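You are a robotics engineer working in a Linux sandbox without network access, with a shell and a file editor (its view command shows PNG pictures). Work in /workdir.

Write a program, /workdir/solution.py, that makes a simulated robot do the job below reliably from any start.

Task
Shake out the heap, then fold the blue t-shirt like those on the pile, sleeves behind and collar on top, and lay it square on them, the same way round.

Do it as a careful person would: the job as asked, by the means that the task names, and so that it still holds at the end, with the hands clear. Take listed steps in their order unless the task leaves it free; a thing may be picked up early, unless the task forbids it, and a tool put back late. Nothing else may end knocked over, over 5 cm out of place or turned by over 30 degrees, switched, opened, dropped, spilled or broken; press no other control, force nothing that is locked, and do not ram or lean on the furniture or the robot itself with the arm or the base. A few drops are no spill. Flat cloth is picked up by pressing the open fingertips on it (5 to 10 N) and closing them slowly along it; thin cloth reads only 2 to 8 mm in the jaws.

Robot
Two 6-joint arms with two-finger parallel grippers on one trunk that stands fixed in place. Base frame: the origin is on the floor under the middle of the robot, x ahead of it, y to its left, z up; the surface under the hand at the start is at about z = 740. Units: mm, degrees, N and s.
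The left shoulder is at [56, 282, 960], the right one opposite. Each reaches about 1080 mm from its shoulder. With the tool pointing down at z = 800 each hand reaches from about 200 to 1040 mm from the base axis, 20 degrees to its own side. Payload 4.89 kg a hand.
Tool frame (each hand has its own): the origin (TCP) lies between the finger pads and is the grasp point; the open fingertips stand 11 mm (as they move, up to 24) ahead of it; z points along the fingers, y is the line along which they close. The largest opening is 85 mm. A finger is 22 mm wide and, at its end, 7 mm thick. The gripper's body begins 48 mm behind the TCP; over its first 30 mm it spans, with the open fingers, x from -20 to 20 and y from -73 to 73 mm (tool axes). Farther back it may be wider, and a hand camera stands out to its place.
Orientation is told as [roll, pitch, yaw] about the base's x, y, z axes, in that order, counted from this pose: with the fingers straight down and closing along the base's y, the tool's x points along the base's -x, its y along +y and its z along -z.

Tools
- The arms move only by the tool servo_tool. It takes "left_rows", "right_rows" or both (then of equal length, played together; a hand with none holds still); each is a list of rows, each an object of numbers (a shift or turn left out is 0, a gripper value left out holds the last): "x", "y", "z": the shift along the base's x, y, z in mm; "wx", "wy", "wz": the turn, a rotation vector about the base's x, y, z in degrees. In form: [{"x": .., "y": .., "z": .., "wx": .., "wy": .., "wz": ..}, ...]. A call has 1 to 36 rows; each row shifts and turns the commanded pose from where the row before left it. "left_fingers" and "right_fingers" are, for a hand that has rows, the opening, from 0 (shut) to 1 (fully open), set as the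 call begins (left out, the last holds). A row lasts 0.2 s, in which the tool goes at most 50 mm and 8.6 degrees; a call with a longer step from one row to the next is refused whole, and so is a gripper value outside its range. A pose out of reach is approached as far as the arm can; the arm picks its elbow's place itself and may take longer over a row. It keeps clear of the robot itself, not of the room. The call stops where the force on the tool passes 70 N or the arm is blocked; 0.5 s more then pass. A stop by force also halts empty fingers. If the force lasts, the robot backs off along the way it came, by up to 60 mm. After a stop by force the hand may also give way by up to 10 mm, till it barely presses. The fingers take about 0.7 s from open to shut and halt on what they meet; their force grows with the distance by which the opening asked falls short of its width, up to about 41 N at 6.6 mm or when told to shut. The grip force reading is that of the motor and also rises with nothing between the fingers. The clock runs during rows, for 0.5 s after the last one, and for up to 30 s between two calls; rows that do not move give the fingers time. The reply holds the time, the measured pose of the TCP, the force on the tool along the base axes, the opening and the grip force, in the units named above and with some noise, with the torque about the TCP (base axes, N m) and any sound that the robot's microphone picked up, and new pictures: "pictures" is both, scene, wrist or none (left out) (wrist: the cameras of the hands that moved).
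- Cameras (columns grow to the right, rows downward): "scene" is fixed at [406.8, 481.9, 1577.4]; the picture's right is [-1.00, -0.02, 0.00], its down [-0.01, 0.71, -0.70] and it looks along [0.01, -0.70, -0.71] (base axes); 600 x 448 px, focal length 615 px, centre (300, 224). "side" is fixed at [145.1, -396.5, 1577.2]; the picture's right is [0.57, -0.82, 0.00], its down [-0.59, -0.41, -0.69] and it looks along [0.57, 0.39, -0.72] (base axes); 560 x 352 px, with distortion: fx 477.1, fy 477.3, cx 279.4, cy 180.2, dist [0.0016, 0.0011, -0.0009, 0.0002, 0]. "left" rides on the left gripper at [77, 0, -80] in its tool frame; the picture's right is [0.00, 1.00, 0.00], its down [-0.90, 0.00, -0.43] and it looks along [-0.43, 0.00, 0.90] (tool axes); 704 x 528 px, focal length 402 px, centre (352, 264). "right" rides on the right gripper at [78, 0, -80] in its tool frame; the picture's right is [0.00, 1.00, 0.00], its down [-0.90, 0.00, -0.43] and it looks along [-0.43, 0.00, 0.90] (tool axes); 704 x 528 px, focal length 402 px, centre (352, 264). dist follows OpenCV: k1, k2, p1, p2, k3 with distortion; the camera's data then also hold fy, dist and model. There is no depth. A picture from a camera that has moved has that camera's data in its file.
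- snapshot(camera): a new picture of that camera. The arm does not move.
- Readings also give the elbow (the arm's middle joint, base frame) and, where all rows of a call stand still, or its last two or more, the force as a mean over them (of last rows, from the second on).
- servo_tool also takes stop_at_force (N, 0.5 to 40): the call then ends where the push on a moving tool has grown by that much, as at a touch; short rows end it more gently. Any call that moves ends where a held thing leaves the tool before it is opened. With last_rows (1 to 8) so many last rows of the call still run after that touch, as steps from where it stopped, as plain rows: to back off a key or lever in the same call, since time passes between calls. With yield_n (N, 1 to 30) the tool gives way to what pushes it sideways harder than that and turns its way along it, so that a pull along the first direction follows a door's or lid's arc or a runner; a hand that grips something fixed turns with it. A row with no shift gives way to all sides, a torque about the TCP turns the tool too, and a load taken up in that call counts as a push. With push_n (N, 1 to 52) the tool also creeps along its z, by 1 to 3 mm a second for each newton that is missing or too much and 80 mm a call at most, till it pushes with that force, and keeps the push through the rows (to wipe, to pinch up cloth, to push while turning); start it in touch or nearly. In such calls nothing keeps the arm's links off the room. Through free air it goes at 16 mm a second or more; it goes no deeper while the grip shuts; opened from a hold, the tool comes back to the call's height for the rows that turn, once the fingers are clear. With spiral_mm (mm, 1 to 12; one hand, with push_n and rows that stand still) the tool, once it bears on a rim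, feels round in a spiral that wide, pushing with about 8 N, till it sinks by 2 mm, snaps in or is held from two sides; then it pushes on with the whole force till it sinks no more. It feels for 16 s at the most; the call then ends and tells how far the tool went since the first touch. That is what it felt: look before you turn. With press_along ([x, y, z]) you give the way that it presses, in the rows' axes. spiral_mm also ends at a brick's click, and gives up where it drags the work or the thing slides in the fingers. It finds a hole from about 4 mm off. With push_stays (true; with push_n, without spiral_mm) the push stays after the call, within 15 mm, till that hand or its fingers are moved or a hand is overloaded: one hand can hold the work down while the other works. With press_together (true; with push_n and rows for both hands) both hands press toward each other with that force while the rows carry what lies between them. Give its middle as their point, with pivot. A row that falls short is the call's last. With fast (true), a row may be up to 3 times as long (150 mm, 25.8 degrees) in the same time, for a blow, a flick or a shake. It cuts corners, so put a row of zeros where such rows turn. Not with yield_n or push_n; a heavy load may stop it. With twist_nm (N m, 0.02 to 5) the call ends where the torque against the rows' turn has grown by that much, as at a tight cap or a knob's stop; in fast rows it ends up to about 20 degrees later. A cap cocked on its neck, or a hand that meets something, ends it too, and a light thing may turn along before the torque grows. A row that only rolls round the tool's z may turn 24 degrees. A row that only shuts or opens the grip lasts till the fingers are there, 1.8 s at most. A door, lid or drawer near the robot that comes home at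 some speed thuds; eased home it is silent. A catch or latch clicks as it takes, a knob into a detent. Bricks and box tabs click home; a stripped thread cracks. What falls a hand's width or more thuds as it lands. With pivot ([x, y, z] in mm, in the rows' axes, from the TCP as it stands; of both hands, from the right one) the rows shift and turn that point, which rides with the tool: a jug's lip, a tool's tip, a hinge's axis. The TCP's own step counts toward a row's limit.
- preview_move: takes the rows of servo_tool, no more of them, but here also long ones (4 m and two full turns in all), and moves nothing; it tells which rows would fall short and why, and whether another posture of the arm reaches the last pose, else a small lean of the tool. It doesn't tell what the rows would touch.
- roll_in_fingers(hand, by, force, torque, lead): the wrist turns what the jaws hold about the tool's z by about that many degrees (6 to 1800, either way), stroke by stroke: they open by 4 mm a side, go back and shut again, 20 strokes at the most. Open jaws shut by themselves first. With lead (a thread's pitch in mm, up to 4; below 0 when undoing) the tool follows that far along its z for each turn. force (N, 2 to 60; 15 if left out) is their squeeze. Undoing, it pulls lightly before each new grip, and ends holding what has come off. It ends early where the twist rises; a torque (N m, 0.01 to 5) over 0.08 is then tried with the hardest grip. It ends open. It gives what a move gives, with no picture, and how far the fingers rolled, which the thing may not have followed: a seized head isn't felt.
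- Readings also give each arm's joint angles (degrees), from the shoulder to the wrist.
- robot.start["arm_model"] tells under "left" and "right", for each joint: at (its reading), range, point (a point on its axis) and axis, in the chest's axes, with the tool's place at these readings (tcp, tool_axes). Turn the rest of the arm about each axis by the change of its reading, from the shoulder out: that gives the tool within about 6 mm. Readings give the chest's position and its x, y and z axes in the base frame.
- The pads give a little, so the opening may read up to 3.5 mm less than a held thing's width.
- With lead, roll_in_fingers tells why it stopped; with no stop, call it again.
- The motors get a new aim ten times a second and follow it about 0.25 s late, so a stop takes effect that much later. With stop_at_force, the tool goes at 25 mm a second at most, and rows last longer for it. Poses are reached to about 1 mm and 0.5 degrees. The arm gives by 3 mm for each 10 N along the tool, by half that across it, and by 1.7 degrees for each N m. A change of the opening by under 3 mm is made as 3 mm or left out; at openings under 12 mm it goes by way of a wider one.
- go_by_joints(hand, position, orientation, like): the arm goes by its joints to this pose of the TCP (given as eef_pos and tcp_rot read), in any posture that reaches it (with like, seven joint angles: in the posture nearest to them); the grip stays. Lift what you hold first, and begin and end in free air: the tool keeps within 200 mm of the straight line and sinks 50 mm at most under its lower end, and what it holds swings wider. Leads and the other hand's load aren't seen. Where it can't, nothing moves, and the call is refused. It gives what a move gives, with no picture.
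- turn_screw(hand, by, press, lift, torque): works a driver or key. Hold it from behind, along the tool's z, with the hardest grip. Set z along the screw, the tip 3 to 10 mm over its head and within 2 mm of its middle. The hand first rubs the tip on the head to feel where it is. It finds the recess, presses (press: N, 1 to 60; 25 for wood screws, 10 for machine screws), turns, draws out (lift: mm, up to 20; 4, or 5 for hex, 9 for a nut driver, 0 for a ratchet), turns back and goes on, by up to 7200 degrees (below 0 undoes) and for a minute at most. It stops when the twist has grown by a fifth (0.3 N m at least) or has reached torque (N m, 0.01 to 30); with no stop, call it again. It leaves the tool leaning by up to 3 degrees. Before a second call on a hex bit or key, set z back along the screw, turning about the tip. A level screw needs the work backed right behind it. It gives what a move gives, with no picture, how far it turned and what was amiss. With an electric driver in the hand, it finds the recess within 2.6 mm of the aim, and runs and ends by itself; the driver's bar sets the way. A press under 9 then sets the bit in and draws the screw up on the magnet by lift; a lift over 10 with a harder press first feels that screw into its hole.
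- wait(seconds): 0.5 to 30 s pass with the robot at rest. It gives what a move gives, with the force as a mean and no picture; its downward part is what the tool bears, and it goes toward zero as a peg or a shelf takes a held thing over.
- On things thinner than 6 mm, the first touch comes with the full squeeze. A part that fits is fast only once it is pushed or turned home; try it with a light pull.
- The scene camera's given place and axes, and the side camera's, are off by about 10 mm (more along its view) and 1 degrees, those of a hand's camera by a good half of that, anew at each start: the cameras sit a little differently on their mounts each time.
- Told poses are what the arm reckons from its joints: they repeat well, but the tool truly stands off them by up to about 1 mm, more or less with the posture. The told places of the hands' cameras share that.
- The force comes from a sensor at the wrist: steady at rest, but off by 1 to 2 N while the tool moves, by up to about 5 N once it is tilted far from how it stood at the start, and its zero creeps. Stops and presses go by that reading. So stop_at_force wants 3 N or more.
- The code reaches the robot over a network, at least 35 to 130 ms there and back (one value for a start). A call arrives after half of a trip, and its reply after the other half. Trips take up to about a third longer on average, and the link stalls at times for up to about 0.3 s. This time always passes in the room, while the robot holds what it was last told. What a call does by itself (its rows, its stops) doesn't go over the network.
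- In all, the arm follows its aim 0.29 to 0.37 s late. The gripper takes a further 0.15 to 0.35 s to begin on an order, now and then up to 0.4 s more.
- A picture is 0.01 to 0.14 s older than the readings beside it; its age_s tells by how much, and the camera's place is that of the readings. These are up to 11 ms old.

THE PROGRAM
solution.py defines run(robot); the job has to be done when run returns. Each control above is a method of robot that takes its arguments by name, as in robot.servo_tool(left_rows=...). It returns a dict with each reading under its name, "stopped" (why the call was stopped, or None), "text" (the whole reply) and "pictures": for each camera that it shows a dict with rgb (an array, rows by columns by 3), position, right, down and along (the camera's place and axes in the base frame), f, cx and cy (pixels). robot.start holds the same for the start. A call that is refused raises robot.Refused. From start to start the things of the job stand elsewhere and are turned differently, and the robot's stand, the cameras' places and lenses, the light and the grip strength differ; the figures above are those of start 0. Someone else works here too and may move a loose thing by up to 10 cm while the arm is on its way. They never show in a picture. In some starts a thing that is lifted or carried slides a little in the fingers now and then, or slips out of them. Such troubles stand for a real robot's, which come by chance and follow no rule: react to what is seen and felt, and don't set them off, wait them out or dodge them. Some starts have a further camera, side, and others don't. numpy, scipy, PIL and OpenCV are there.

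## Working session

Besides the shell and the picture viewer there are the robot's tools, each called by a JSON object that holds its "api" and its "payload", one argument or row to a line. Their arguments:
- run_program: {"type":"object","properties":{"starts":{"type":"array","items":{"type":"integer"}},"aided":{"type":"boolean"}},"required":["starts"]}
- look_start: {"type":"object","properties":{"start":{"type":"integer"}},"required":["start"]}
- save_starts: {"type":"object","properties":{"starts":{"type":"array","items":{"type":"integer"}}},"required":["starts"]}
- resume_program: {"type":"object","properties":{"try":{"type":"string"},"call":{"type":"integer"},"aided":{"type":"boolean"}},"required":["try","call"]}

Start 0 reads:
time_s: 0.0
left_eef_pos: [659.9, 270.9, 1042.6]
left_tcp_rot: [0.0, 0.0, 0.0]
left_contact_force: [0.0, 0.0, 0.0]
left_torque: [0.0, 0.0, 0.0]
left_gripper_width: 85.2
left_finger_force: 0.0
left_joint angles: [1.4, 16.4, 0.0, 85.8, 102.3, 90.0, 1.4]
left_elbow: [180.0, 410.1, 1367.9]
right_eef_pos: [636.1, -292.1, 1033.2]
right_tcp_rot: [0.0, 0.0, 0.0]
right_contact_force: [0.0, 0.0, 0.0]
right_torque: [0.0, 0.0, 0.0]
right_gripper_width: 85.2
right_finger_force: 0.1
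right_joint angles: [-0.6, 13.0, 0.0, 91.7, 104.6, 90.0, -0.6]
right_elbow: [155.0, -413.9, 1374.0]
chest position: [0.0, 0.1, 960.0]
chest axes: [[1.0, 0.0, 0.0], [0.0, 1.0, 0.0], [0.0, 0.0, 1.0]]
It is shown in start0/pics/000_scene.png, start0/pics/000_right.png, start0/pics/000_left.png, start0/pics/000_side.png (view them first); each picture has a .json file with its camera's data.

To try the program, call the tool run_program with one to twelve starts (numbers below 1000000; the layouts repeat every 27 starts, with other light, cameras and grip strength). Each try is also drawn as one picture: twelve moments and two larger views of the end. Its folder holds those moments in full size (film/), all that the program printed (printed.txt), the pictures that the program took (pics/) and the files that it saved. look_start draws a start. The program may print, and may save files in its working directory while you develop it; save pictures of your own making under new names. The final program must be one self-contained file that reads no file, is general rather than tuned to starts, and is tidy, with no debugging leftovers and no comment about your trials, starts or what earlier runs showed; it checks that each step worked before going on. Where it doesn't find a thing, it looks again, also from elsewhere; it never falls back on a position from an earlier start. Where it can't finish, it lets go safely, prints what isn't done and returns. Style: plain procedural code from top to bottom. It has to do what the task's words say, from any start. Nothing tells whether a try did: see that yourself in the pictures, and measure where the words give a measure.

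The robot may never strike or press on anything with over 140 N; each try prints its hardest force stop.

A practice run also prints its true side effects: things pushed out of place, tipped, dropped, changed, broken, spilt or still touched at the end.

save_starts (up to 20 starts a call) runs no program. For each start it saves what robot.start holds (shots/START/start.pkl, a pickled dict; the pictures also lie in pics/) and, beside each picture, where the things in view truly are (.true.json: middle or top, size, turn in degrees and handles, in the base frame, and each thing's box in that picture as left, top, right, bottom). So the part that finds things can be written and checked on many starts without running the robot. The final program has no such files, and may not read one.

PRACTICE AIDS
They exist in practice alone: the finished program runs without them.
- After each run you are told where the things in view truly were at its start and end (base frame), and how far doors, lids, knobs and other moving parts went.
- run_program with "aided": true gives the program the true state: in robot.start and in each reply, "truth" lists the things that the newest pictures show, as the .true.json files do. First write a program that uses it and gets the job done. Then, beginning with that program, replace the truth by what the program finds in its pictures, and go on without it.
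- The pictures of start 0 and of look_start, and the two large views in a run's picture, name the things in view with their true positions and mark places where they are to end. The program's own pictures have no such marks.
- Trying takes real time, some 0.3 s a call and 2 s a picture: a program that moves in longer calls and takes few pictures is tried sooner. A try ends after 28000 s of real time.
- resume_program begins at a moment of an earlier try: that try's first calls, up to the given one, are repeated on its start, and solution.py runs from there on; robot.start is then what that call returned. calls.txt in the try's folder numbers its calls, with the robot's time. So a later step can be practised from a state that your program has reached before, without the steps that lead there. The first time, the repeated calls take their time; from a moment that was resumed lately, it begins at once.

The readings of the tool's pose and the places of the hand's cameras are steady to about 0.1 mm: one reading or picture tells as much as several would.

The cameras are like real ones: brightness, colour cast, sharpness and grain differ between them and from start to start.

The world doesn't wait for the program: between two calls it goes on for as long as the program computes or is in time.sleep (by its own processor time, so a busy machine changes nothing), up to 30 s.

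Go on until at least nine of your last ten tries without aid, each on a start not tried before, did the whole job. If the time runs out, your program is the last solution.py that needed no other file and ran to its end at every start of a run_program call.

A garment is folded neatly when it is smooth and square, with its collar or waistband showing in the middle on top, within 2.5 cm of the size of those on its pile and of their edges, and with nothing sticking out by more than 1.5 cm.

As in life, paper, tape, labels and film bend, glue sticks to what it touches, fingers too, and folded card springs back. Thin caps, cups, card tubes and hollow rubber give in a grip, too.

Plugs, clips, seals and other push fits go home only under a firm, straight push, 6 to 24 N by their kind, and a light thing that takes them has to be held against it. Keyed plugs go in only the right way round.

```bash
cd /workdir; ls -laR . | head -50; cat start0/pics/*.json; nproc; free -g; python3 -V; pip list 2>/dev/null
```

```text
.:
total 16
drwxr-xr-x  4 agent agent 4096 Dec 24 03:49 .
drwxr-xr-x 22 root  root  4096 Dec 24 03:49 ..
drwxr-xr-x  2 agent agent 4096 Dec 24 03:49 pics
drwxr-xr-x  3 agent agent 4096 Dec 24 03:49 start0

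./pics:
total 8
drwxr-xr-x 2 agent agent 4096 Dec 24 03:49 .
drwxr-xr-x 4 agent agent 4096 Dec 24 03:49 ..

./start0:
total 12
drwxr-xr-x 3 agent agent 4096 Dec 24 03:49 .
drwxr-xr-x 4 agent agent 4096 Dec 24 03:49 ..
drwxr-xr-x 2 agent agent 4096 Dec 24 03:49 pics

./start0/pics:
total 1420
drwxr-xr-x 2 agent agent   4096 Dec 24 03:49 .
drwxr-xr-x 3 agent agent   4096 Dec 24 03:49 ..
-rw-r--r-- 1 agent agent    195 Jan  1  1970 000_left.json
-rw-r--r-- 1 agent agent 421076 Jan  1  1970 000_left.png
-rw-r--r-- 1 agent agent    196 Jan  1  1970 000_right.json
-rw-r--r-- 1 agent agent 400733 Jan  1  1970 000_right.png
-rw-r--r-- 1 agent agent    196 Jan  1  1970 000_scene.json
-rw-r--r-- 1 agent agent 343667 Jan  1  1970 000_scene.png
-rw-r--r-- 1 agent agent    275 Jan  1  1970 000_side.json
-rw-r--r-- 1 agent agent 258613 Jan  1  1970 000_side.png
{"position": [584.0, 270.8, 1121.5], "right": [0.0007, 1.0, -0.0012], "down": [0.9026, -0.0002, 0.4306], "along": [0.4306, -0.0015, -0.9026], "f": 402.1, "cx": 352.0, "cy": 264.0, "age_s": 0.023}{"position": [558.7, -292.1, 1113.3], "right": [0.0006, 1.0, -0.0006], "down": [0.9025, -0.0003, 0.4305], "along": [0.4305, -0.0008, -0.9025], "f": 402.1, "cx": 352.0, "cy": 264.0, "age_s": 0.037}{"position": [406.8, 481.9, 1577.4], "right": [-0.9999, -0.0169, 0.0], "down": [-0.012, 0.7116, -0.7024], "along": [0.0119, -0.7023, -0.7117], "f": 615.4, "cx": 300.0, "cy": 224.0, "age_s": 0.106}{"position": [145.1, -396.5, 1577.2], "right": [0.5697, -0.8218, 0.0], "down": [-0.5932, -0.4112, -0.6922], "along": [0.5688, 0.3943, -0.7217], "f": 477.1, "cx": 279.4, "cy": 180.2, "fy": 477.3, "dist": [0.0016, 0.0011, -0.0009, 0.0002, 0], "model": "radial", "age_s": 0.084}2
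               total        used        free      shared  buff/cache   available
Mem:               3           0           3           0           0           3
Swap:              0           0           0
Python 3.13.15
```

View /workdir/start0/pics/000_scene.png

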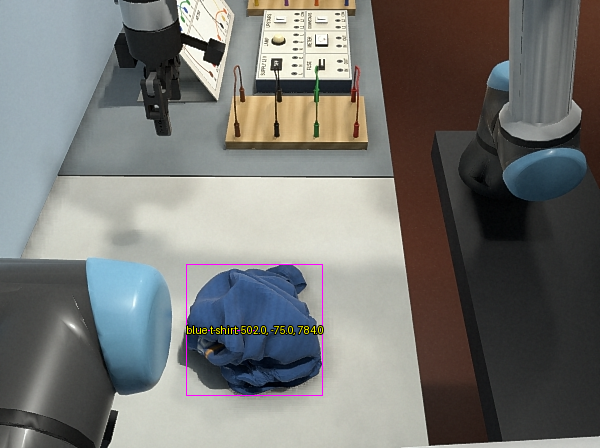

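View /workdir/start0/pics/000_right.png

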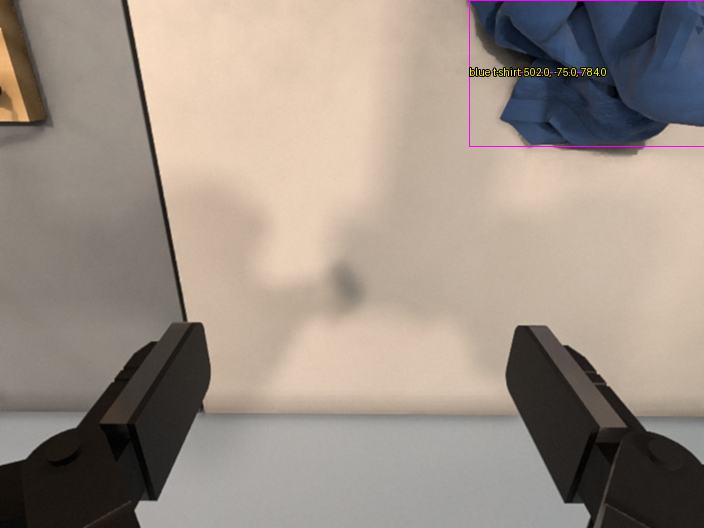

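View /workdir/start0/pics/000_left.png

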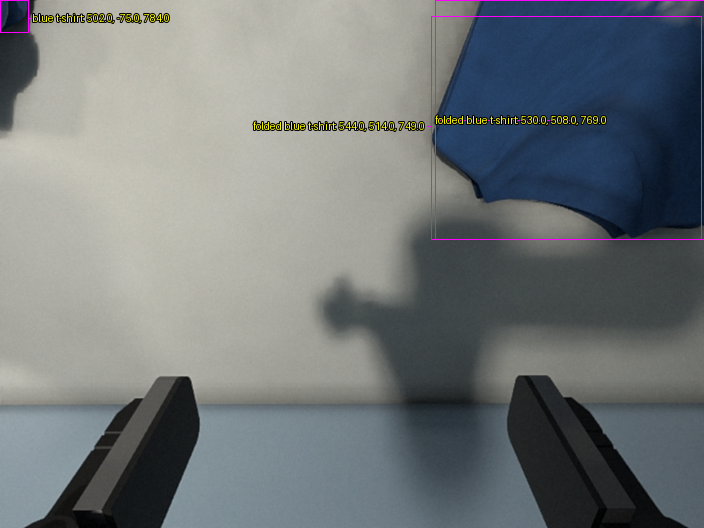

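View /workdir/start0/pics/000_side.png

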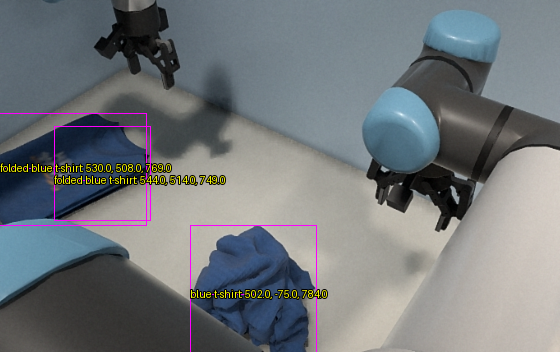

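{"api": "save_starts", "payload": {
  "starts": [0,1,2,3,4,5,6,7,8,9,10,11,12,13]
}}

```text
shots/0: start.pkl, pics/000_scene.true.json, pics/000_right.true.json, pics/000_left.true.json, pics/000_side.true.json
shots/1: start.pkl, pics/000_scene.true.json, pics/000_right.true.json, pics/000_left.true.json, pics/000_side.true.json
shots/2: start.pkl, pics/000_scene.true.json, pics/000_right.true.json, pics/000_left.true.json, pics/000_side.true.json
shots/3: start.pkl, pics/000_scene.true.json, pics/000_right.true.json, pics/000_left.true.json, pics/000_side.true.json
shots/4: start.pkl, pics/000_scene.true.json, pics/000_right.true.json, pics/000_left.true.json, pics/000_side.true.json
shots/5: start.pkl, pics/000_scene.true.json, pics/000_right.true.json, pics/000_left.true.json, pics/000_side.true.json
shots/6: start.pkl, pics/000_scene.true.json, pics/000_right.true.json, pics/000_left.true.json, pics/000_side.true.json
shots/7: start.pkl, pics/000_scene.true.json, pics/000_right.true.json, pics/000_left.true.json, pics/000_side.true.json
shots/8: start.pkl, pics/000_scene.true.json, pics/000_right.true.json, pics/000_left.true.json, pics/000_side.true.json
shots/9: start.pkl, pics/000_scene.true.json, pics/000_right.true.json, pics/000_left.true.json, pics/000_side.true.json
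shots/10: start.pkl, pics/000_scene.true.json, pics/000_right.true.json, pics/000_left.true.json, pics/000_side.true.json
shots/11: start.pkl, pics/000_scene.true.json, pics/000_right.true.json, pics/000_left.true.json, pics/000_side.true.json
shots/12: start.pkl, pics/000_scene.true.json, pics/000_right.true.json, pics/000_left.true.json, pics/000_side.true.json
shots/13: start.pkl, pics/000_scene.true.json, pics/000_right.true.json, pics/000_left.true.json, pics/000_side.true.json
```

{"api": "look_start", "payload": {
  "start": 1
}}

```text
time_s: 0.0
left_eef_pos: [546.1, 126.4, 1059.2]
left_tcp_rot: [0.0, 0.0, 0.0]
left_contact_force: [0.0, 0.0, 0.0]
left_torque: [0.0, 0.0, 0.0]
left_gripper_width: 85.1
left_finger_force: 0.0
left_joint angles: [17.5, 9.2, 0.0, 92.4, 101.5, 90.0, 17.5]
left_elbow: [121.9, 393.0, 1379.9]
right_eef_pos: [519.1, -342.2, 1048.3]
right_tcp_rot: [0.0, 0.0, -0.1]
right_contact_force: [0.0, 0.0, 0.0]
right_torque: [0.0, 0.0, 0.0]
right_gripper_width: 85.1
right_finger_force: 0.0
right_joint angles: [-7.1, -4.7, 0.0, 108.5, 103.8, 90.0, -7.0]
right_elbow: [26.1, -409.0, 1384.0]
chest position: [0.1, 0.1, 960.2]
chest axes: [[1.0, 0.0, 0.0], [0.0, 1.0, 0.0], [0.0, 0.0, 1.0]]
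pictures: runs/002_start1/pics/000_scene.png, runs/002_start1/pics/000_right.png, runs/002_start1/pics/000_left.png, runs/002_start1/pics/000_side.png
```

{"api": "save_starts", "payload": {
  "starts": [14,15,16,17,18,19,20,21,22,23,24,25,26]
}}

```text
shots/14: start.pkl, pics/000_scene.true.json, pics/000_right.true.json, pics/000_left.true.json, pics/000_side.true.json
shots/15: start.pkl, pics/000_scene.true.json, pics/000_right.true.json, pics/000_left.true.json, pics/000_side.true.json
shots/16: start.pkl, pics/000_scene.true.json, pics/000_right.true.json, pics/000_left.true.json, pics/000_side.true.json
shots/17: start.pkl, pics/000_scene.true.json, pics/000_right.true.json, pics/000_left.true.json, pics/000_side.true.json
shots/18: start.pkl, pics/000_scene.true.json, pics/000_right.true.json, pics/000_left.true.json, pics/000_side.true.json
shots/19: start.pkl, pics/000_scene.true.json, pics/000_right.true.json, pics/000_left.true.json, pics/000_side.true.json
shots/20: start.pkl, pics/000_scene.true.json, pics/000_right.true.json, pics/000_left.true.json, pics/000_side.true.json
shots/21: start.pkl, pics/000_scene.true.json, pics/000_right.true.json, pics/000_left.true.json, pics/000_side.true.json
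shots/22: start.pkl, pics/000_scene.true.json, pics/000_right.true.json, pics/000_left.true.json, pics/000_side.true.json
shots/23: start.pkl, pics/000_scene.true.json, pics/000_right.true.json, pics/000_left.true.json, pics/000_side.true.json
shots/24: start.pkl, pics/000_scene.true.json, pics/000_right.true.json, pics/000_left.true.json, pics/000_side.true.json
shots/25: start.pkl, pics/000_scene.true.json, pics/000_right.true.json, pics/000_left.true.json, pics/000_side.true.json
shots/26: start.pkl, pics/000_scene.true.json, pics/000_right.true.json, pics/000_left.true.json, pics/000_side.true.json
```

```bash
cd /workdir; ls shots/0 shots/0/pics; cat shots/0/pics/*.true.json; python3 -c "
import pickle
d=pickle.load(open('shots/0/start.pkl','rb'))
for k,v in d.items():
    if k=='pictures':
        for c,p in v.items(): print(c,{a:(b if a!='rgb' else b.shape) for a,b in p.items()})
    else: print(k,repr(v))
import numpy, scipy, cv2, PIL
print(numpy.__version__, scipy.__version__, cv2.__version__, PIL.__version__)
"; python3 -c "import matplotlib" ; python3 -c "import mujoco"; python3 -c "import torch"; which gcc g++ cc clang
```

```text
shots/0:
pics
start.pkl

shots/0/pics:
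000_left.json
000_left.png
000_left.true.json
000_right.json
000_right.png
000_right.true.json
000_scene.json
000_scene.png
000_scene.true.json
000_side.json
000_side.png
000_side.true.json
{"time_s": 0.0, "things": [{"name": "blue t-shirt", "centre": [502.0, -75.0, 784.0], "corners": [[404.0, -14.0, 743.0], [455.0, -229.0, 747.0], [598.0, -165.0, 742.0], [556.0, 8.0, 802.0]], "top_z": 884.0, "own_corners": [[410.0, -94.0, 744.0], [510.0, -54.0, 742.0], [437.0, -212.0, 752.0], [427.0, -23.0, 741.0]], "lies_open": 0.12, "neck": [616.0, -94.0, 744.0], "box": [0, 0, 28, 32]}, {"name": "folded blue t-shirt", "centre": [530.0, 508.0, 769.0], "size": [286.0, 372.0, 20.0], "yaw": -105.0, "tilt": 0, "foot_top_z": [760.0, 779.0], "box": [435, 0, 704, 239]}, {"name": "folded blue t-shirt", "centre": [544.0, 514.0, 749.0], "size": [286.0, 372.0, 20.0], "yaw": -107.0, "tilt": 0, "foot_top_z": [736.0, 762.0], "box": [431, 16, 701, 239]}]}{"time_s": 0.0, "things": [{"name": "blue t-shirt", "centre": [502.0, -75.0, 784.0], "corners": [[404.0, -14.0, 743.0], [455.0, -229.0, 747.0], [598.0, -165.0, 742.0], [556.0, 8.0, 802.0]], "top_z": 884.0, "own_corners": [[410.0, -94.0, 744.0], [510.0, -54.0, 742.0], [437.0, -212.0, 752.0], [427.0, -23.0, 741.0]], "lies_open": 0.12, "neck": [616.0, -94.0, 744.0], "box": [469, 0, 704, 146]}, {"name": "folded blue t-shirt", "centre": [530.0, 508.0, 769.0], "size": [286.0, 372.0, 20.0], "yaw": -105.0, "tilt": 0, "foot_top_z": [760.0, 779.0]}, {"name": "folded blue t-shirt", "centre": [544.0, 514.0, 749.0], "size": [286.0, 372.0, 20.0], "yaw": -107.0, "tilt": 0, "foot_top_z": [736.0, 762.0]}]}{"time_s": 0.0, "things": [{"name": "blue t-shirt", "centre": [502.0, -75.0, 784.0], "corners": [[404.0, -14.0, 743.0], [455.0, -229.0, 747.0], [598.0, -165.0, 742.0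], [556.0, 8.0, 802.0]], "top_z": 884.0, "own_corners": [[410.0, -94.0, 744.0], [510.0, -54.0, 742.0], [437.0, -212.0, 752.0], [427.0, -23.0, 741.0]], "lies_open": 0.12, "neck": [616.0, -94.0, 744.0], "box": [186, 264, 322, 395]}, {"name": "folded blue t-shirt", "centre": [530.0, 508.0, 769.0], "size": [286.0, 372.0, 20.0], "yaw": -105.0, "tilt": 0, "foot_top_z": [760.0, 779.0]}, {"name": "folded blue t-shirt", "centre": [544.0, 514.0, 749.0], "size": [286.0, 372.0, 20.0], "yaw": -107.0, "tilt": 0, "foot_top_z": [736.0, 762.0]}]}{"time_s": 0.0, "things": [{"name": "blue t-shirt", "centre": [502.0, -75.0, 784.0], "corners": [[404.0, -14.0, 743.0], [455.0, -229.0, 747.0], [598.0, -165.0, 742.0], [556.0, 8.0, 802.0]], "top_z": 884.0, "own_corners": [[410.0, -94.0, 744.0], [510.0, -54.0, 742.0], [437.0, -212.0, 752.0], [427.0, -23.0, 741.0]], "lies_open": 0.12, "neck": [616.0, -94.0, 744.0], "box": [190, 225, 316, 361]}, {"name": "folded blue t-shirt", "centre": [530.0, 508.0, 769.0], "size": [286.0, 372.0, 20.0], "yaw": -105.0, "tilt": 0, "foot_top_z": [760.0, 779.0], "box": [-10, 113, 146, 225]}, {"name": "folded blue t-shirt", "centre": [544.0, 514.0, 749.0], "size": [286.0, 372.0, 20.0], "yaw": -107.0, "tilt": 0, "foot_top_z": [736.0, 762.0], "box": [54, 126, 150, 220]}]}stopped None
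text 'time_s: 0.0\nleft_eef_pos: [659.9, 270.9, 1042.6]\nleft_tcp_rot: [0.0, 0.0, 0.0]\nleft_contact_force: [0.0, 0.0, 0.0]\nleft_torque: [0.0, 0.0, 0.0]\nleft_gripper_width: 85.2\nleft_finger_force: 0.0\nleft_joint angles: [1.4, 16.4, 0.0, 85.8, 102.3, 90.0, 1.4]\nleft_elbow: [180.0, 410.1, 1367.9]\nright_eef_pos: [636.1, -292.1, 1033.2]\nright_tcp_rot: [0.0, 0.0, 0.0]\nright_contact_force: [0.0, 0.0, 0.0]\nright_torque: [0.0, 0.0, 0.0]\nright_gripper_width: 85.2\nright_finger_force: 0.1\nright_joint angles: [-0.6, 13.0, 0.0, 91.7, 104.6, 90.0, -0.6]\nright_elbow: [155.0, -413.9, 1374.0]\nchest position: [0.0, 0.1, 960.0]\nchest axes: [[1.0, 0.0, 0.0], [0.0, 1.0, 0.0], [0.0, 0.0, 1.0]]'
time_s 0.0
left_eef_pos [659.9, 270.9, 1042.6]
left_tcp_rot [0.0, 0.0, 0.0]
left_contact_force [0.0, 0.0, 0.0]
left_torque [0.0, 0.0, 0.0]
left_gripper_width 85.2
left_finger_force 0.0
left_joint angles [1.4, 16.4, 0.0, 85.8, 102.3, 90.0, 1.4]
left_elbow [180.0, 410.1, 1367.9]
right_eef_pos [636.1, -292.1, 1033.2]
right_tcp_rot [0.0, 0.0, 0.0]
right_contact_force [0.0, 0.0, 0.0]
right_torque [0.0, 0.0, 0.0]
right_gripper_width 85.2
right_finger_force 0.1
right_joint angles [-0.6, 13.0, 0.0, 91.7, 104.6, 90.0, -0.6]
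right_elbow [155.0, -413.9, 1374.0]
chest position [0.0, 0.1, 960.0]
chest axes [[1.0, 0.0, 0.0], [0.0, 1.0, 0.0], [0.0, 0.0, 1.0]]
scene {'position': array([ 406.8,  481.9, 1577.4]), 'right': array([-0.9999, -0.0169,  0.    ]), 'down': array([-0.012 ,  0.7116, -0.7024]), 'along': array([ 0.0119, -0.7023, -0.7117]), 'f': 615.4, 'cx': 300.0, 'cy': 224.0, 'age_s': 0.106, 'rgb': (448, 600, 3)}
right {'position': array([ 558.7, -292.1, 1113.3]), 'right': array([ 6.e-04,  1.e+00, -6.e-04]), 'down': array([ 9.025e-01, -3.000e-04,  4.305e-01]), 'along': array([ 4.305e-01, -8.000e-04, -9.025e-01]), 'f': 402.1, 'cx': 352.0, 'cy': 264.0, 'age_s': 0.037, 'rgb': (528, 704, 3)}
left {'position': array([ 584. ,  270.8, 1121.5]), 'right': array([ 7.0e-04,  1.0e+00, -1.2e-03]), 'down': array([ 9.026e-01, -2.000e-04,  4.306e-01]), 'along': array([ 0.4306, -0.0015, -0.9026]), 'f': 402.1, 'cx': 352.0, 'cy': 264.0, 'age_s': 0.023, 'rgb': (528, 704, 3)}
side {'position': array([ 145.1, -396.5, 1577.2]), 'right': array([ 0.5697, -0.8218,  0.    ]), 'down': array([-0.5932, -0.4112, -0.6922]), 'along': array([ 0.5688,  0.3943, -0.7217]), 'f': 477.1, 'cx': 279.4, 'cy': 180.2, 'fy': 477.3, 'dist': array([ 0.0016,  0.0011, -0.0009,  0.0002,  0.    ]), 'model': 'radial', 'age_s': 0.084, 'rgb': (352, 560, 3)}
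arm_model {'left': {'at': [1.42, 16.42, 0.0, 85.83, 102.29, 89.96, 1.43], 'range': [[-170.0, 170.0], [-95.0, 112.0], [0.0, 0.0], [2.0, 164.0], [-66.0, 273.0], [-170.0, 170.0], [-175.0, 175.0]], 'point': [[60.0, 420.0, 0.0], [56.6, 282.0, 0.0], [56.6, 282.0, 0.0], [180.0, 410.0, 407.7], [562.9, 400.5, 324.5], [559.8, 273.5, 324.5], [659.8, 271.0, 224.6]], 'axis': [[0.0, 0.0, -1.0], [0.0248, 0.9997, 0.0], [0.0, 0.0, 0.0], [0.0248, 0.9997, 0.0], [-0.0248, -0.9997, 0.0], [0.9997, -0.0248, 0.0007], [-0.0007, 0.0006, 1.0]], 'slides': [False, False, False, False, False, False, False], 'tcp': [659.9, 270.9, 82.5], 'tool_axes': [[-1.0, -0.0002, -0.0007], [-0.0002, 1.0, -0.0006], [0.0007, -0.0006, -1.0]]}, 'right': {'at': [-0.62, 12.96, 0.0, 91.66, 104.64, 90.0, -0.63], 'range': [[-170.0, 170.0], [-95.0, 112.0], [0.0, 0.0], [2.0, 164.0], [-66.0, 273.0], [-170.0, 170.0], [-175.0, 175.0]], 'point': [[60.0, -420.0, 0.0], [61.5, -282.0, 0.0], [61.5, -282.0, 0.0], [155.4, -414.0, 414.2], [534.7, -418.1, 315.2], [536.0, -291.1, 315.2], [636.1, -292.2, 215.2]], 'axis': [[0.0, 0.0, 1.0], [0.0108, 0.9999, 0.0], [0.0, 0.0, 0.0], [0.0108, 0.9999, 0.0], [-0.0108, -0.9999, 0.0], [-0.9999, 0.0108, -0.0003], [0.0003, -0.0001, -1.0]], 'slides': [False, False, False, False, False, False, False], 'tcp': [636.1, -292.2, 73.2], 'tool_axes': [[-1.0, -0.0002, -0.0003], [-0.0002, 1.0, -0.0001], [0.0003, -0.0001, -1.0]]}}
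2.3.5 1.16.1 4.12.0 12.3.0Traceback (most recent call last):
  File "<string>", line 1, in <module>
    import matplotlib
ModuleNotFoundError: No module named 'matplotlib'
Traceback (most recent call last):
  File "<string>", line 1, in <module>
    import torch
ModuleNotFoundError: No module named 'torch'
which: no gcc in (/usr/local/sbin:/usr/local/bin:/usr/sbin:/usr/bin:/sbin:/bin)
which: no g++ in (/usr/local/sbin:/usr/local/bin:/usr/sbin:/usr/bin:/sbin:/bin)
which: no cc in (/usr/local/sbin:/usr/local/bin:/usr/sbin:/usr/bin:/sbin:/bin)
which: no clang in (/usr/local/sbin:/usr/local/bin:/usr/sbin:/usr/bin:/sbin:/bin)
```

```bash
cd /workdir; mkdir -p dev; cat > dev/overview.py <<'E'
import pickle, json, glob, numpy as np, cv2
for s in range(27):
    d=pickle.load(open(f'shots/{s}/start.pkl','rb'))
    t=json.load(open(f'shots/{s}/pics/000_scene.true.json'))['things']
    seen={}
    for f in glob.glob(f'shots/{s}/pics/*.true.json'):
        for th in json.load(open(f))['things']:
            seen[(th['name'],tuple(th['centre']))]=th
    print(s, 'L',d['left_eef_pos'],'R',d['right_eef_pos'], list(d['pictures']), 'scene',d['pictures']['scene']['position'], d['pictures']['scene']['along'], d['pictures']['scene']['f'])
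    for k,th in seen.items():
        print('    ',{a:b for a,b in th.items() if a not in('box','corners','own_corners')})
for cam in ['scene','left','right','side']:
  for part in range(2):
    ims=[]
    for s in range(part*15,min(27,part*15+15)):
        d=pickle.load(open(f'shots/{s}/start.pkl','rb'))
        if cam in d['pictures']: im=cv2.resize(d['pictures'][cam]['rgb'],(400,300))
        else: im=np.zeros((300,400,3),np.uint8)
        im=im[:,:,::-1].copy(); cv2.putText(im,str(s),(5,25),0,0.8,(0,0,255),2); ims.append(im)
    while len(ims)%5: ims.append(np.zeros_like(ims[0]))
    cv2.imwrite(f'dev/ov_{cam}{part}.png',np.vstack([np.hstack(ims[i:i+5]) for i in range(0,len(ims),5)]))
E
python3 dev/overview.py
```

```text
0 L [659.9, 270.9, 1042.6] R [636.1, -292.1, 1033.2] ['scene', 'right', 'left', 'side'] scene [ 406.8  481.9 1577.4] [ 0.0119 -0.7023 -0.7117] 615.4
     {'name': 'blue t-shirt', 'centre': [502.0, -75.0, 784.0], 'top_z': 884.0, 'lies_open': 0.12, 'neck': [616.0, -94.0, 744.0]}
     {'name': 'folded blue t-shirt', 'centre': [530.0, 508.0, 769.0], 'size': [286.0, 372.0, 20.0], 'yaw': -105.0, 'tilt': 0, 'foot_top_z': [760.0, 779.0]}
     {'name': 'folded blue t-shirt', 'centre': [544.0, 514.0, 749.0], 'size': [286.0, 372.0, 20.0], 'yaw': -107.0, 'tilt': 0, 'foot_top_z': [736.0, 762.0]}
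1 L [546.1, 126.4, 1059.2] R [519.1, -342.2, 1048.3] ['scene', 'right', 'left', 'side'] scene [ 752.1 -426.8 1511.9] [-0.3954  0.4962 -0.7729] 615.4
     {'name': 'blue t-shirt', 'centre': [535.0, -175.0, 784.0], 'top_z': 884.0, 'lies_open': 0.12, 'neck': [647.0, -205.0, 744.0]}
     {'name': 'folded blue t-shirt', 'centre': [477.0, 382.0, 769.0], 'size': [286.0, 372.0, 20.0], 'yaw': -91.0, 'tilt': 0, 'foot_top_z': [760.0, 779.0]}
     {'name': 'folded blue t-shirt', 'centre': [493.0, 384.0, 749.0], 'size': [286.0, 372.0, 20.0], 'yaw': -94.0, 'tilt': 0, 'foot_top_z': [736.0, 762.0]}
2 L [551.8, 96.7, 1067.5] R [581.4, -537.4, 1044.7] ['scene', 'right', 'left', 'side'] scene [ 191.1 -496.3 1582.6] [ 0.4726  0.4907 -0.732 ] 615.4
     {'name': 'blue t-shirt', 'centre': [673.0, -238.0, 784.0], 'top_z': 884.0, 'lies_open': 0.12, 'neck': [787.0, -255.0, 744.0]}
     {'name': 'folded blue t-shirt', 'centre': [709.0, 338.0, 769.0], 'size': [286.0, 372.0, 20.0], 'yaw': -100.0, 'tilt': 0, 'foot_top_z': [760.0, 779.0]}
     {'name': 'folded blue t-shirt', 'centre': [725.0, 340.0, 749.0], 'size': [286.0, 372.0, 20.0], 'yaw': -103.0, 'tilt': 0, 'foot_top_z': [736.0, 762.0]}
3 L [704.2, 391.8, 1022.2] R [512.6, -226.9, 1120.8] ['scene', 'right', 'left', 'side'] scene [ 922.3 -200.8 1594.2] [-0.5273  0.1613 -0.8342] 615.4
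     {'name': 'blue t-shirt', 'centre': [687.0, -4.0, 784.0], 'top_z': 884.0, 'lies_open': 0.12, 'neck': [791.0, -55.0, 744.0]}
     {'name': 'folded blue t-shirt', 'centre': [621.0, 598.0, 769.0], 'size': [286.0, 372.0, 20.0], 'yaw': -91.0, 'tilt': 0, 'foot_top_z': [760.0, 779.0]}
     {'name': 'folded blue t-shirt', 'centre': [638.0, 599.0, 749.0], 'size': [286.0, 372.0, 20.0], 'yaw': -94.0, 'tilt': 0, 'foot_top_z': [736.0, 762.0]}
4 L [552.0, 382.3, 1048.9] R [542.4, -141.5, 1060.4] ['scene', 'right', 'left', 'side'] scene [ 901.5 -459.1 1332.6] [-0.4284  0.7301 -0.5324] 615.4
     {'name': 'blue t-shirt', 'centre': [790.0, 67.0, 784.0], 'top_z': 884.0, 'lies_open': 0.12, 'neck': [899.0, 30.0, 744.0]}
5 L [541.8, 142.7, 1066.9] R [479.8, -289.5, 1117.0] ['scene', 'right', 'left', 'side'] scene [ 869.6 -759.4 1729.9] [-0.3127  0.6163 -0.7228] 615.4
     {'name': 'blue t-shirt', 'centre': [687.0, -184.0, 784.0], 'top_z': 884.0, 'lies_open': 0.12, 'neck': [789.0, -238.0, 744.0]}
     {'name': 'folded blue t-shirt', 'centre': [736.0, 370.0, 769.0], 'size': [286.0, 372.0, 20.0], 'yaw': -83.0, 'tilt': 0, 'foot_top_z': [760.0, 779.0]}
     {'name': 'folded blue t-shirt', 'centre': [751.0, 383.0, 749.0], 'size': [286.0, 372.0, 20.0], 'yaw': -85.0, 'tilt': 0, 'foot_top_z': [736.0, 762.0]}
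6 L [536.5, 387.0, 1082.5] R [470.8, -58.2, 1118.2] ['scene', 'right', 'left', 'side'] scene [ 723.3  533.3 1514.8] [-0.3606 -0.5743 -0.7349] 615.4
     {'name': 'blue t-shirt', 'centre': [581.0, 135.0, 784.0], 'top_z': 884.0, 'lies_open': 0.12, 'neck': [690.0, 98.0, 744.0]}
     {'name': 'folded blue t-shirt', 'centre': [630.0, 691.0, 769.0], 'size': [286.0, 372.0, 20.0], 'yaw': -93.0, 'tilt': 0, 'foot_top_z': [760.0, 779.0]}
7 L [369.5, 536.4, 1018.7] R [559.5, 38.5, 1021.6] ['scene', 'right', 'left', 'side'] scene [ 857.1  -66.8 1459.8] [-0.495   0.5309 -0.6879] 615.4
     {'name': 'blue t-shirt', 'centre': [561.0, 463.0, 784.0], 'top_z': 884.0, 'lies_open': 0.12, 'neck': [659.0, 402.0, 744.0]}
8 L [474.8, 488.9, 1095.8] R [473.4, 29.8, 1124.8] ['scene', 'right', 'left', 'side'] scene [ 981.9  618.7 1472.3] [-0.6283 -0.4106 -0.6609] 613.6
     {'name': 'blue t-shirt', 'centre': [676.0, 295.0, 784.0], 'top_z': 884.0, 'lies_open': 0.12, 'neck': [781.0, 247.0, 744.0]}
9 L [534.2, 170.9, 1108.7] R [592.1, -338.6, 1102.8] ['scene', 'right', 'left', 'side'] scene [ 166.2 -679.4 1337.2] [ 0.467   0.7593 -0.4531] 615.4
     {'name': 'blue t-shirt', 'centre': [552.0, -143.0, 784.0], 'top_z': 884.0, 'lies_open': 0.12, 'neck': [650.0, -204.0, 744.0]}
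     {'name': 'folded blue t-shirt', 'centre': [607.0, 440.0, 769.0], 'size': [286.0, 372.0, 20.0], 'yaw': -85.0, 'tilt': 0, 'foot_top_z': [760.0, 779.0]}
10 L [563.7, 227.5, 1104.3] R [636.8, -236.1, 1064.2] ['scene', 'right', 'left', 'side'] scene [ 819.6  338.4 1514.1] [-0.3845 -0.5038 -0.7735] 615.4
     {'name': 'blue t-shirt', 'centre': [670.0, -36.0, 784.0], 'top_z': 884.0, 'lies_open': 0.12, 'neck': [783.0, -61.0, 744.0]}
11 L [616.8, 245.2, 1024.6] R [508.2, -236.0, 1105.0] ['scene', 'right', 'left', 'side'] scene [ 945.4 -459.3 1415.4] [-0.5097  0.5414 -0.6687] 615.4
     {'name': 'blue t-shirt', 'centre': [757.0, -62.0, 784.0], 'top_z': 884.0, 'lies_open': 0.12, 'neck': [869.0, -89.0, 744.0]}
     {'name': 'folded blue t-shirt', 'centre': [713.0, 455.0, 769.0], 'size': [286.0, 372.0, 20.0], 'yaw': -98.0, 'tilt': 0, 'foot_top_z': [760.0, 779.0]}
     {'name': 'folded blue t-shirt', 'centre': [729.0, 454.0, 749.0], 'size': [286.0, 372.0, 20.0], 'yaw': -101.0, 'tilt': 0, 'foot_top_z': [736.0, 762.0]}
12 L [604.3, 353.8, 1080.0] R [527.0, -190.5, 1114.6] ['scene', 'right', 'left', 'side'] scene [ 980.8 -340.5 1468.3] [-0.5435  0.4812 -0.6878] 615.4
     {'name': 'blue t-shirt', 'centre': [760.0, 19.0, 784.0], 'top_z': 885.0, 'lies_open': 0.12, 'neck': [853.0, -50.0, 744.0]}
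     {'name': 'folded blue t-shirt', 'centre': [759.0, 574.0, 769.0], 'size': [286.0, 372.0, 20.0], 'yaw': -81.0, 'tilt': 0, 'foot_top_z': [760.0, 779.0]}
     {'name': 'folded blue t-shirt', 'centre': [773.0, 590.0, 749.0], 'size': [286.0, 372.0, 20.0], 'yaw': -84.0, 'tilt': 0, 'foot_top_z': [736.0, 762.0]}
13 L [625.4, 484.6, 1095.6] R [597.2, -148.6, 1028.5] ['scene', 'right', 'left', 'side'] scene [ 888.8  569.8 1545.2] [-0.4395 -0.5066 -0.7417] 615.4
     {'name': 'blue t-shirt', 'centre': [682.0, 137.0, 784.0], 'top_z': 884.0, 'lies_open': 0.12, 'neck': [787.0, 87.0, 744.0]}
     {'name': 'folded blue t-shirt', 'centre': [639.0, 619.0, 769.0], 'size': [286.0, 372.0, 20.0], 'yaw': -85.0, 'tilt': 0, 'foot_top_z': [760.0, 779.0]}
14 L [549.5, 388.6, 1102.3] R [552.8, -92.1, 1066.7] ['scene', 'right', 'left', 'side'] scene [ 758.2 -346.1 1399.8] [-0.434   0.6594 -0.6139] 615.4
     {'name': 'blue t-shirt', 'centre': [477.0, 13.0, 784.0], 'top_z': 884.0, 'lies_open': 0.12, 'neck': [567.0, -60.0, 744.0]}
     {'name': 'folded blue t-shirt', 'centre': [564.0, 581.0, 769.0], 'size': [286.0, 372.0, 20.0], 'yaw': -95.0, 'tilt': 0, 'foot_top_z': [760.0, 779.0]}
     {'name': 'folded blue t-shirt', 'centre': [580.0, 578.0, 749.0], 'size': [286.0, 372.0, 20.0], 'yaw': -98.0, 'tilt': 0, 'foot_top_z': [736.0, 762.0]}
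15 L [518.1, 214.4, 1120.8] R [621.7, -222.3, 1096.0] ['scene', 'right', 'left', 'side'] scene [1042.9  479.  1331.1] [-0.6285 -0.5992 -0.4959] 615.4
     {'name': 'blue t-shirt', 'centre': [769.0, -89.0, 784.0], 'top_z': 884.0, 'lies_open': 0.12, 'neck': [865.0, -152.0, 744.0]}
16 L [526.7, 289.3, 1051.8] R [544.2, -134.6, 1124.8] ['scene', 'right', 'left', 'side'] scene [ 851.5  509.3 1431.9] [-0.4717 -0.594  -0.6516] 605.4
     {'name': 'blue t-shirt', 'centre': [708.0, 92.0, 784.0], 'top_z': 884.0, 'lies_open': 0.12, 'neck': [823.0, 83.0, 744.0]}
17 L [393.2, 552.3, 1086.8] R [465.1, 89.8, 1046.8] ['scene', 'right', 'left', 'side'] scene [ 716.5  695.6 1491. ] [-0.457  -0.5169 -0.7238] 615.4
     {'name': 'blue t-shirt', 'centre': [478.0, 286.0, 784.0], 'top_z': 884.0, 'lies_open': 0.12, 'neck': [593.0, 294.0, 744.0]}
18 L [519.7, 210.9, 1068.6] R [636.5, -327.9, 1096.2] ['scene', 'right', 'left', 'side'] scene [1032.2  319.4 1503.1] [-0.5646 -0.4291 -0.705 ] 615.4
     {'name': 'blue t-shirt', 'centre': [769.0, -55.0, 784.0], 'top_z': 884.0, 'lies_open': 0.12, 'neck': [862.0, -123.0, 744.0]}
19 L [592.2, 199.5, 1088.7] R [525.6, -323.8, 1061.6] ['scene', 'right', 'left', 'side'] scene [ 766.   269.9 1568.7] [-0.4326 -0.4842 -0.7605] 615.4
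     {'name': 'blue t-shirt', 'centre': [489.0, -88.0, 784.0], 'top_z': 884.0, 'lies_open': 0.12, 'neck': [604.0, -72.0, 744.0]}
     {'name': 'folded blue t-shirt', 'centre': [543.0, 438.0, 769.0], 'size': [286.0, 372.0, 20.0], 'yaw': -99.0, 'tilt': 0, 'foot_top_z': [760.0, 779.0]}
     {'name': 'folded blue t-shirt', 'centre': [559.0, 439.0, 749.0], 'size': [286.0, 372.0, 20.0], 'yaw': -102.0, 'tilt': 0, 'foot_top_z': [736.0, 762.0]}
20 L [635.4, 251.4, 1112.0] R [648.8, -341.7, 1021.4] ['scene', 'right', 'left', 'side'] scene [ 370.3  560.4 1362.2] [ 0.3505 -0.8029 -0.4822] 615.4
     {'name': 'blue t-shirt', 'centre': [781.0, -77.0, 784.0], 'top_z': 884.0, 'lies_open': 0.12, 'neck': [874.0, -145.0, 744.0]}
     {'name': 'folded blue t-shirt', 'centre': [738.0, 429.0, 769.0], 'size': [286.0, 372.0, 20.0], 'yaw': -88.0, 'tilt': 0, 'foot_top_z': [760.0, 779.0]}
     {'name': 'folded blue t-shirt', 'centre': [755.0, 436.0, 749.0], 'size': [286.0, 372.0, 20.0], 'yaw': -90.0, 'tilt': 0, 'foot_top_z': [736.0, 762.0]}
21 L [552.4, 95.2, 1087.1] R [431.1, -413.5, 1109.1] ['scene', 'right', 'left', 'side'] scene [  39.3 -655.5 1345.5] [ 0.5885  0.6535 -0.476 ] 615.4
     {'name': 'blue t-shirt', 'centre': [494.0, -195.0, 784.0], 'top_z': 884.0, 'lies_open': 0.12, 'neck': [609.0, -206.0, 744.0]}
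     {'name': 'folded blue t-shirt', 'centre': [533.0, 332.0, 769.0], 'size': [286.0, 372.0, 20.0], 'yaw': -84.0, 'tilt': 0, 'foot_top_z': [760.0, 779.0]}
     {'name': 'folded blue t-shirt', 'centre': [547.0, 344.0, 749.0], 'size': [286.0, 372.0, 20.0], 'yaw': -86.0, 'tilt': 0, 'foot_top_z': [736.0, 762.0]}
22 L [517.0, 291.4, 1022.0] R [654.6, -248.1, 1094.4] ['scene', 'right', 'left', 'side'] scene [ 151.3  438.8 1598.3] [ 0.4127 -0.5709 -0.7097] 615.4
     {'name': 'blue t-shirt', 'centre': [511.0, -23.0, 784.0], 'top_z': 884.0, 'lies_open': 0.12, 'neck': [609.0, -84.0, 744.0]}
     {'name': 'folded blue t-shirt', 'centre': [412.0, 550.0, 769.0], 'size': [286.0, 372.0, 20.0], 'yaw': -89.0, 'tilt': 0, 'foot_top_z': [760.0, 779.0]}
     {'name': 'folded blue t-shirt', 'centre': [429.0, 554.0, 749.0], 'size': [286.0, 372.0, 20.0], 'yaw': -92.0, 'tilt': 0, 'foot_top_z': [736.0, 762.0]}
23 L [383.4, 521.9, 1076.3] R [474.8, 4.0, 1104.9] ['scene', 'right', 'left', 'side'] scene [ 790.8  -56.9 1522.5] [-0.5518  0.4154 -0.7232] 615.4
     {'name': 'blue t-shirt', 'centre': [506.0, 338.0, 784.0], 'top_z': 884.0, 'lies_open': 0.12, 'neck': [620.0, 322.0, 744.0]}
24 L [524.9, 196.3, 1092.1] R [539.2, -154.4, 1033.9] ['scene', 'right', 'left', 'side'] scene [ 831.6  330.  1409.8] [-0.533  -0.4914 -0.6888] 615.4
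     {'name': 'blue t-shirt', 'centre': [585.0, 36.0, 784.0], 'top_z': 884.0, 'lies_open': 0.12, 'neck': [686.0, -21.0, 744.0]}
25 L [608.4, 235.1, 1074.1] R [624.4, -378.9, 1067.0] ['scene', 'right', 'left', 'side'] scene [1063.1 -328.7 1533. ] [-0.601  0.292 -0.744] 615.4
     {'name': 'blue t-shirt', 'centre': [693.0, -92.0, 784.0], 'top_z': 884.0, 'lies_open': 0.12, 'neck': [790.0, -155.0, 744.0]}
     {'name': 'folded blue t-shirt', 'centre': [785.0, 472.0, 769.0], 'size': [286.0, 372.0, 20.0], 'yaw': -86.0, 'tilt': 0, 'foot_top_z': [760.0, 779.0]}
     {'name': 'folded blue t-shirt', 'centre': [800.0, 480.0, 749.0], 'size': [286.0, 372.0, 20.0], 'yaw': -89.0, 'tilt': 0, 'foot_top_z': [736.0, 762.0]}
26 L [437.8, 631.5, 1081.3] R [473.7, 13.1, 1097.2] ['scene', 'right', 'left', 'side'] scene [ 880.7  793.  1441.2] [-0.5736 -0.5433 -0.613 ] 615.4
     {'name': 'blue t-shirt', 'centre': [566.0, 408.0, 784.0], 'top_z': 884.0, 'lies_open': 0.12, 'neck': [675.0, 368.0, 744.0]}
```

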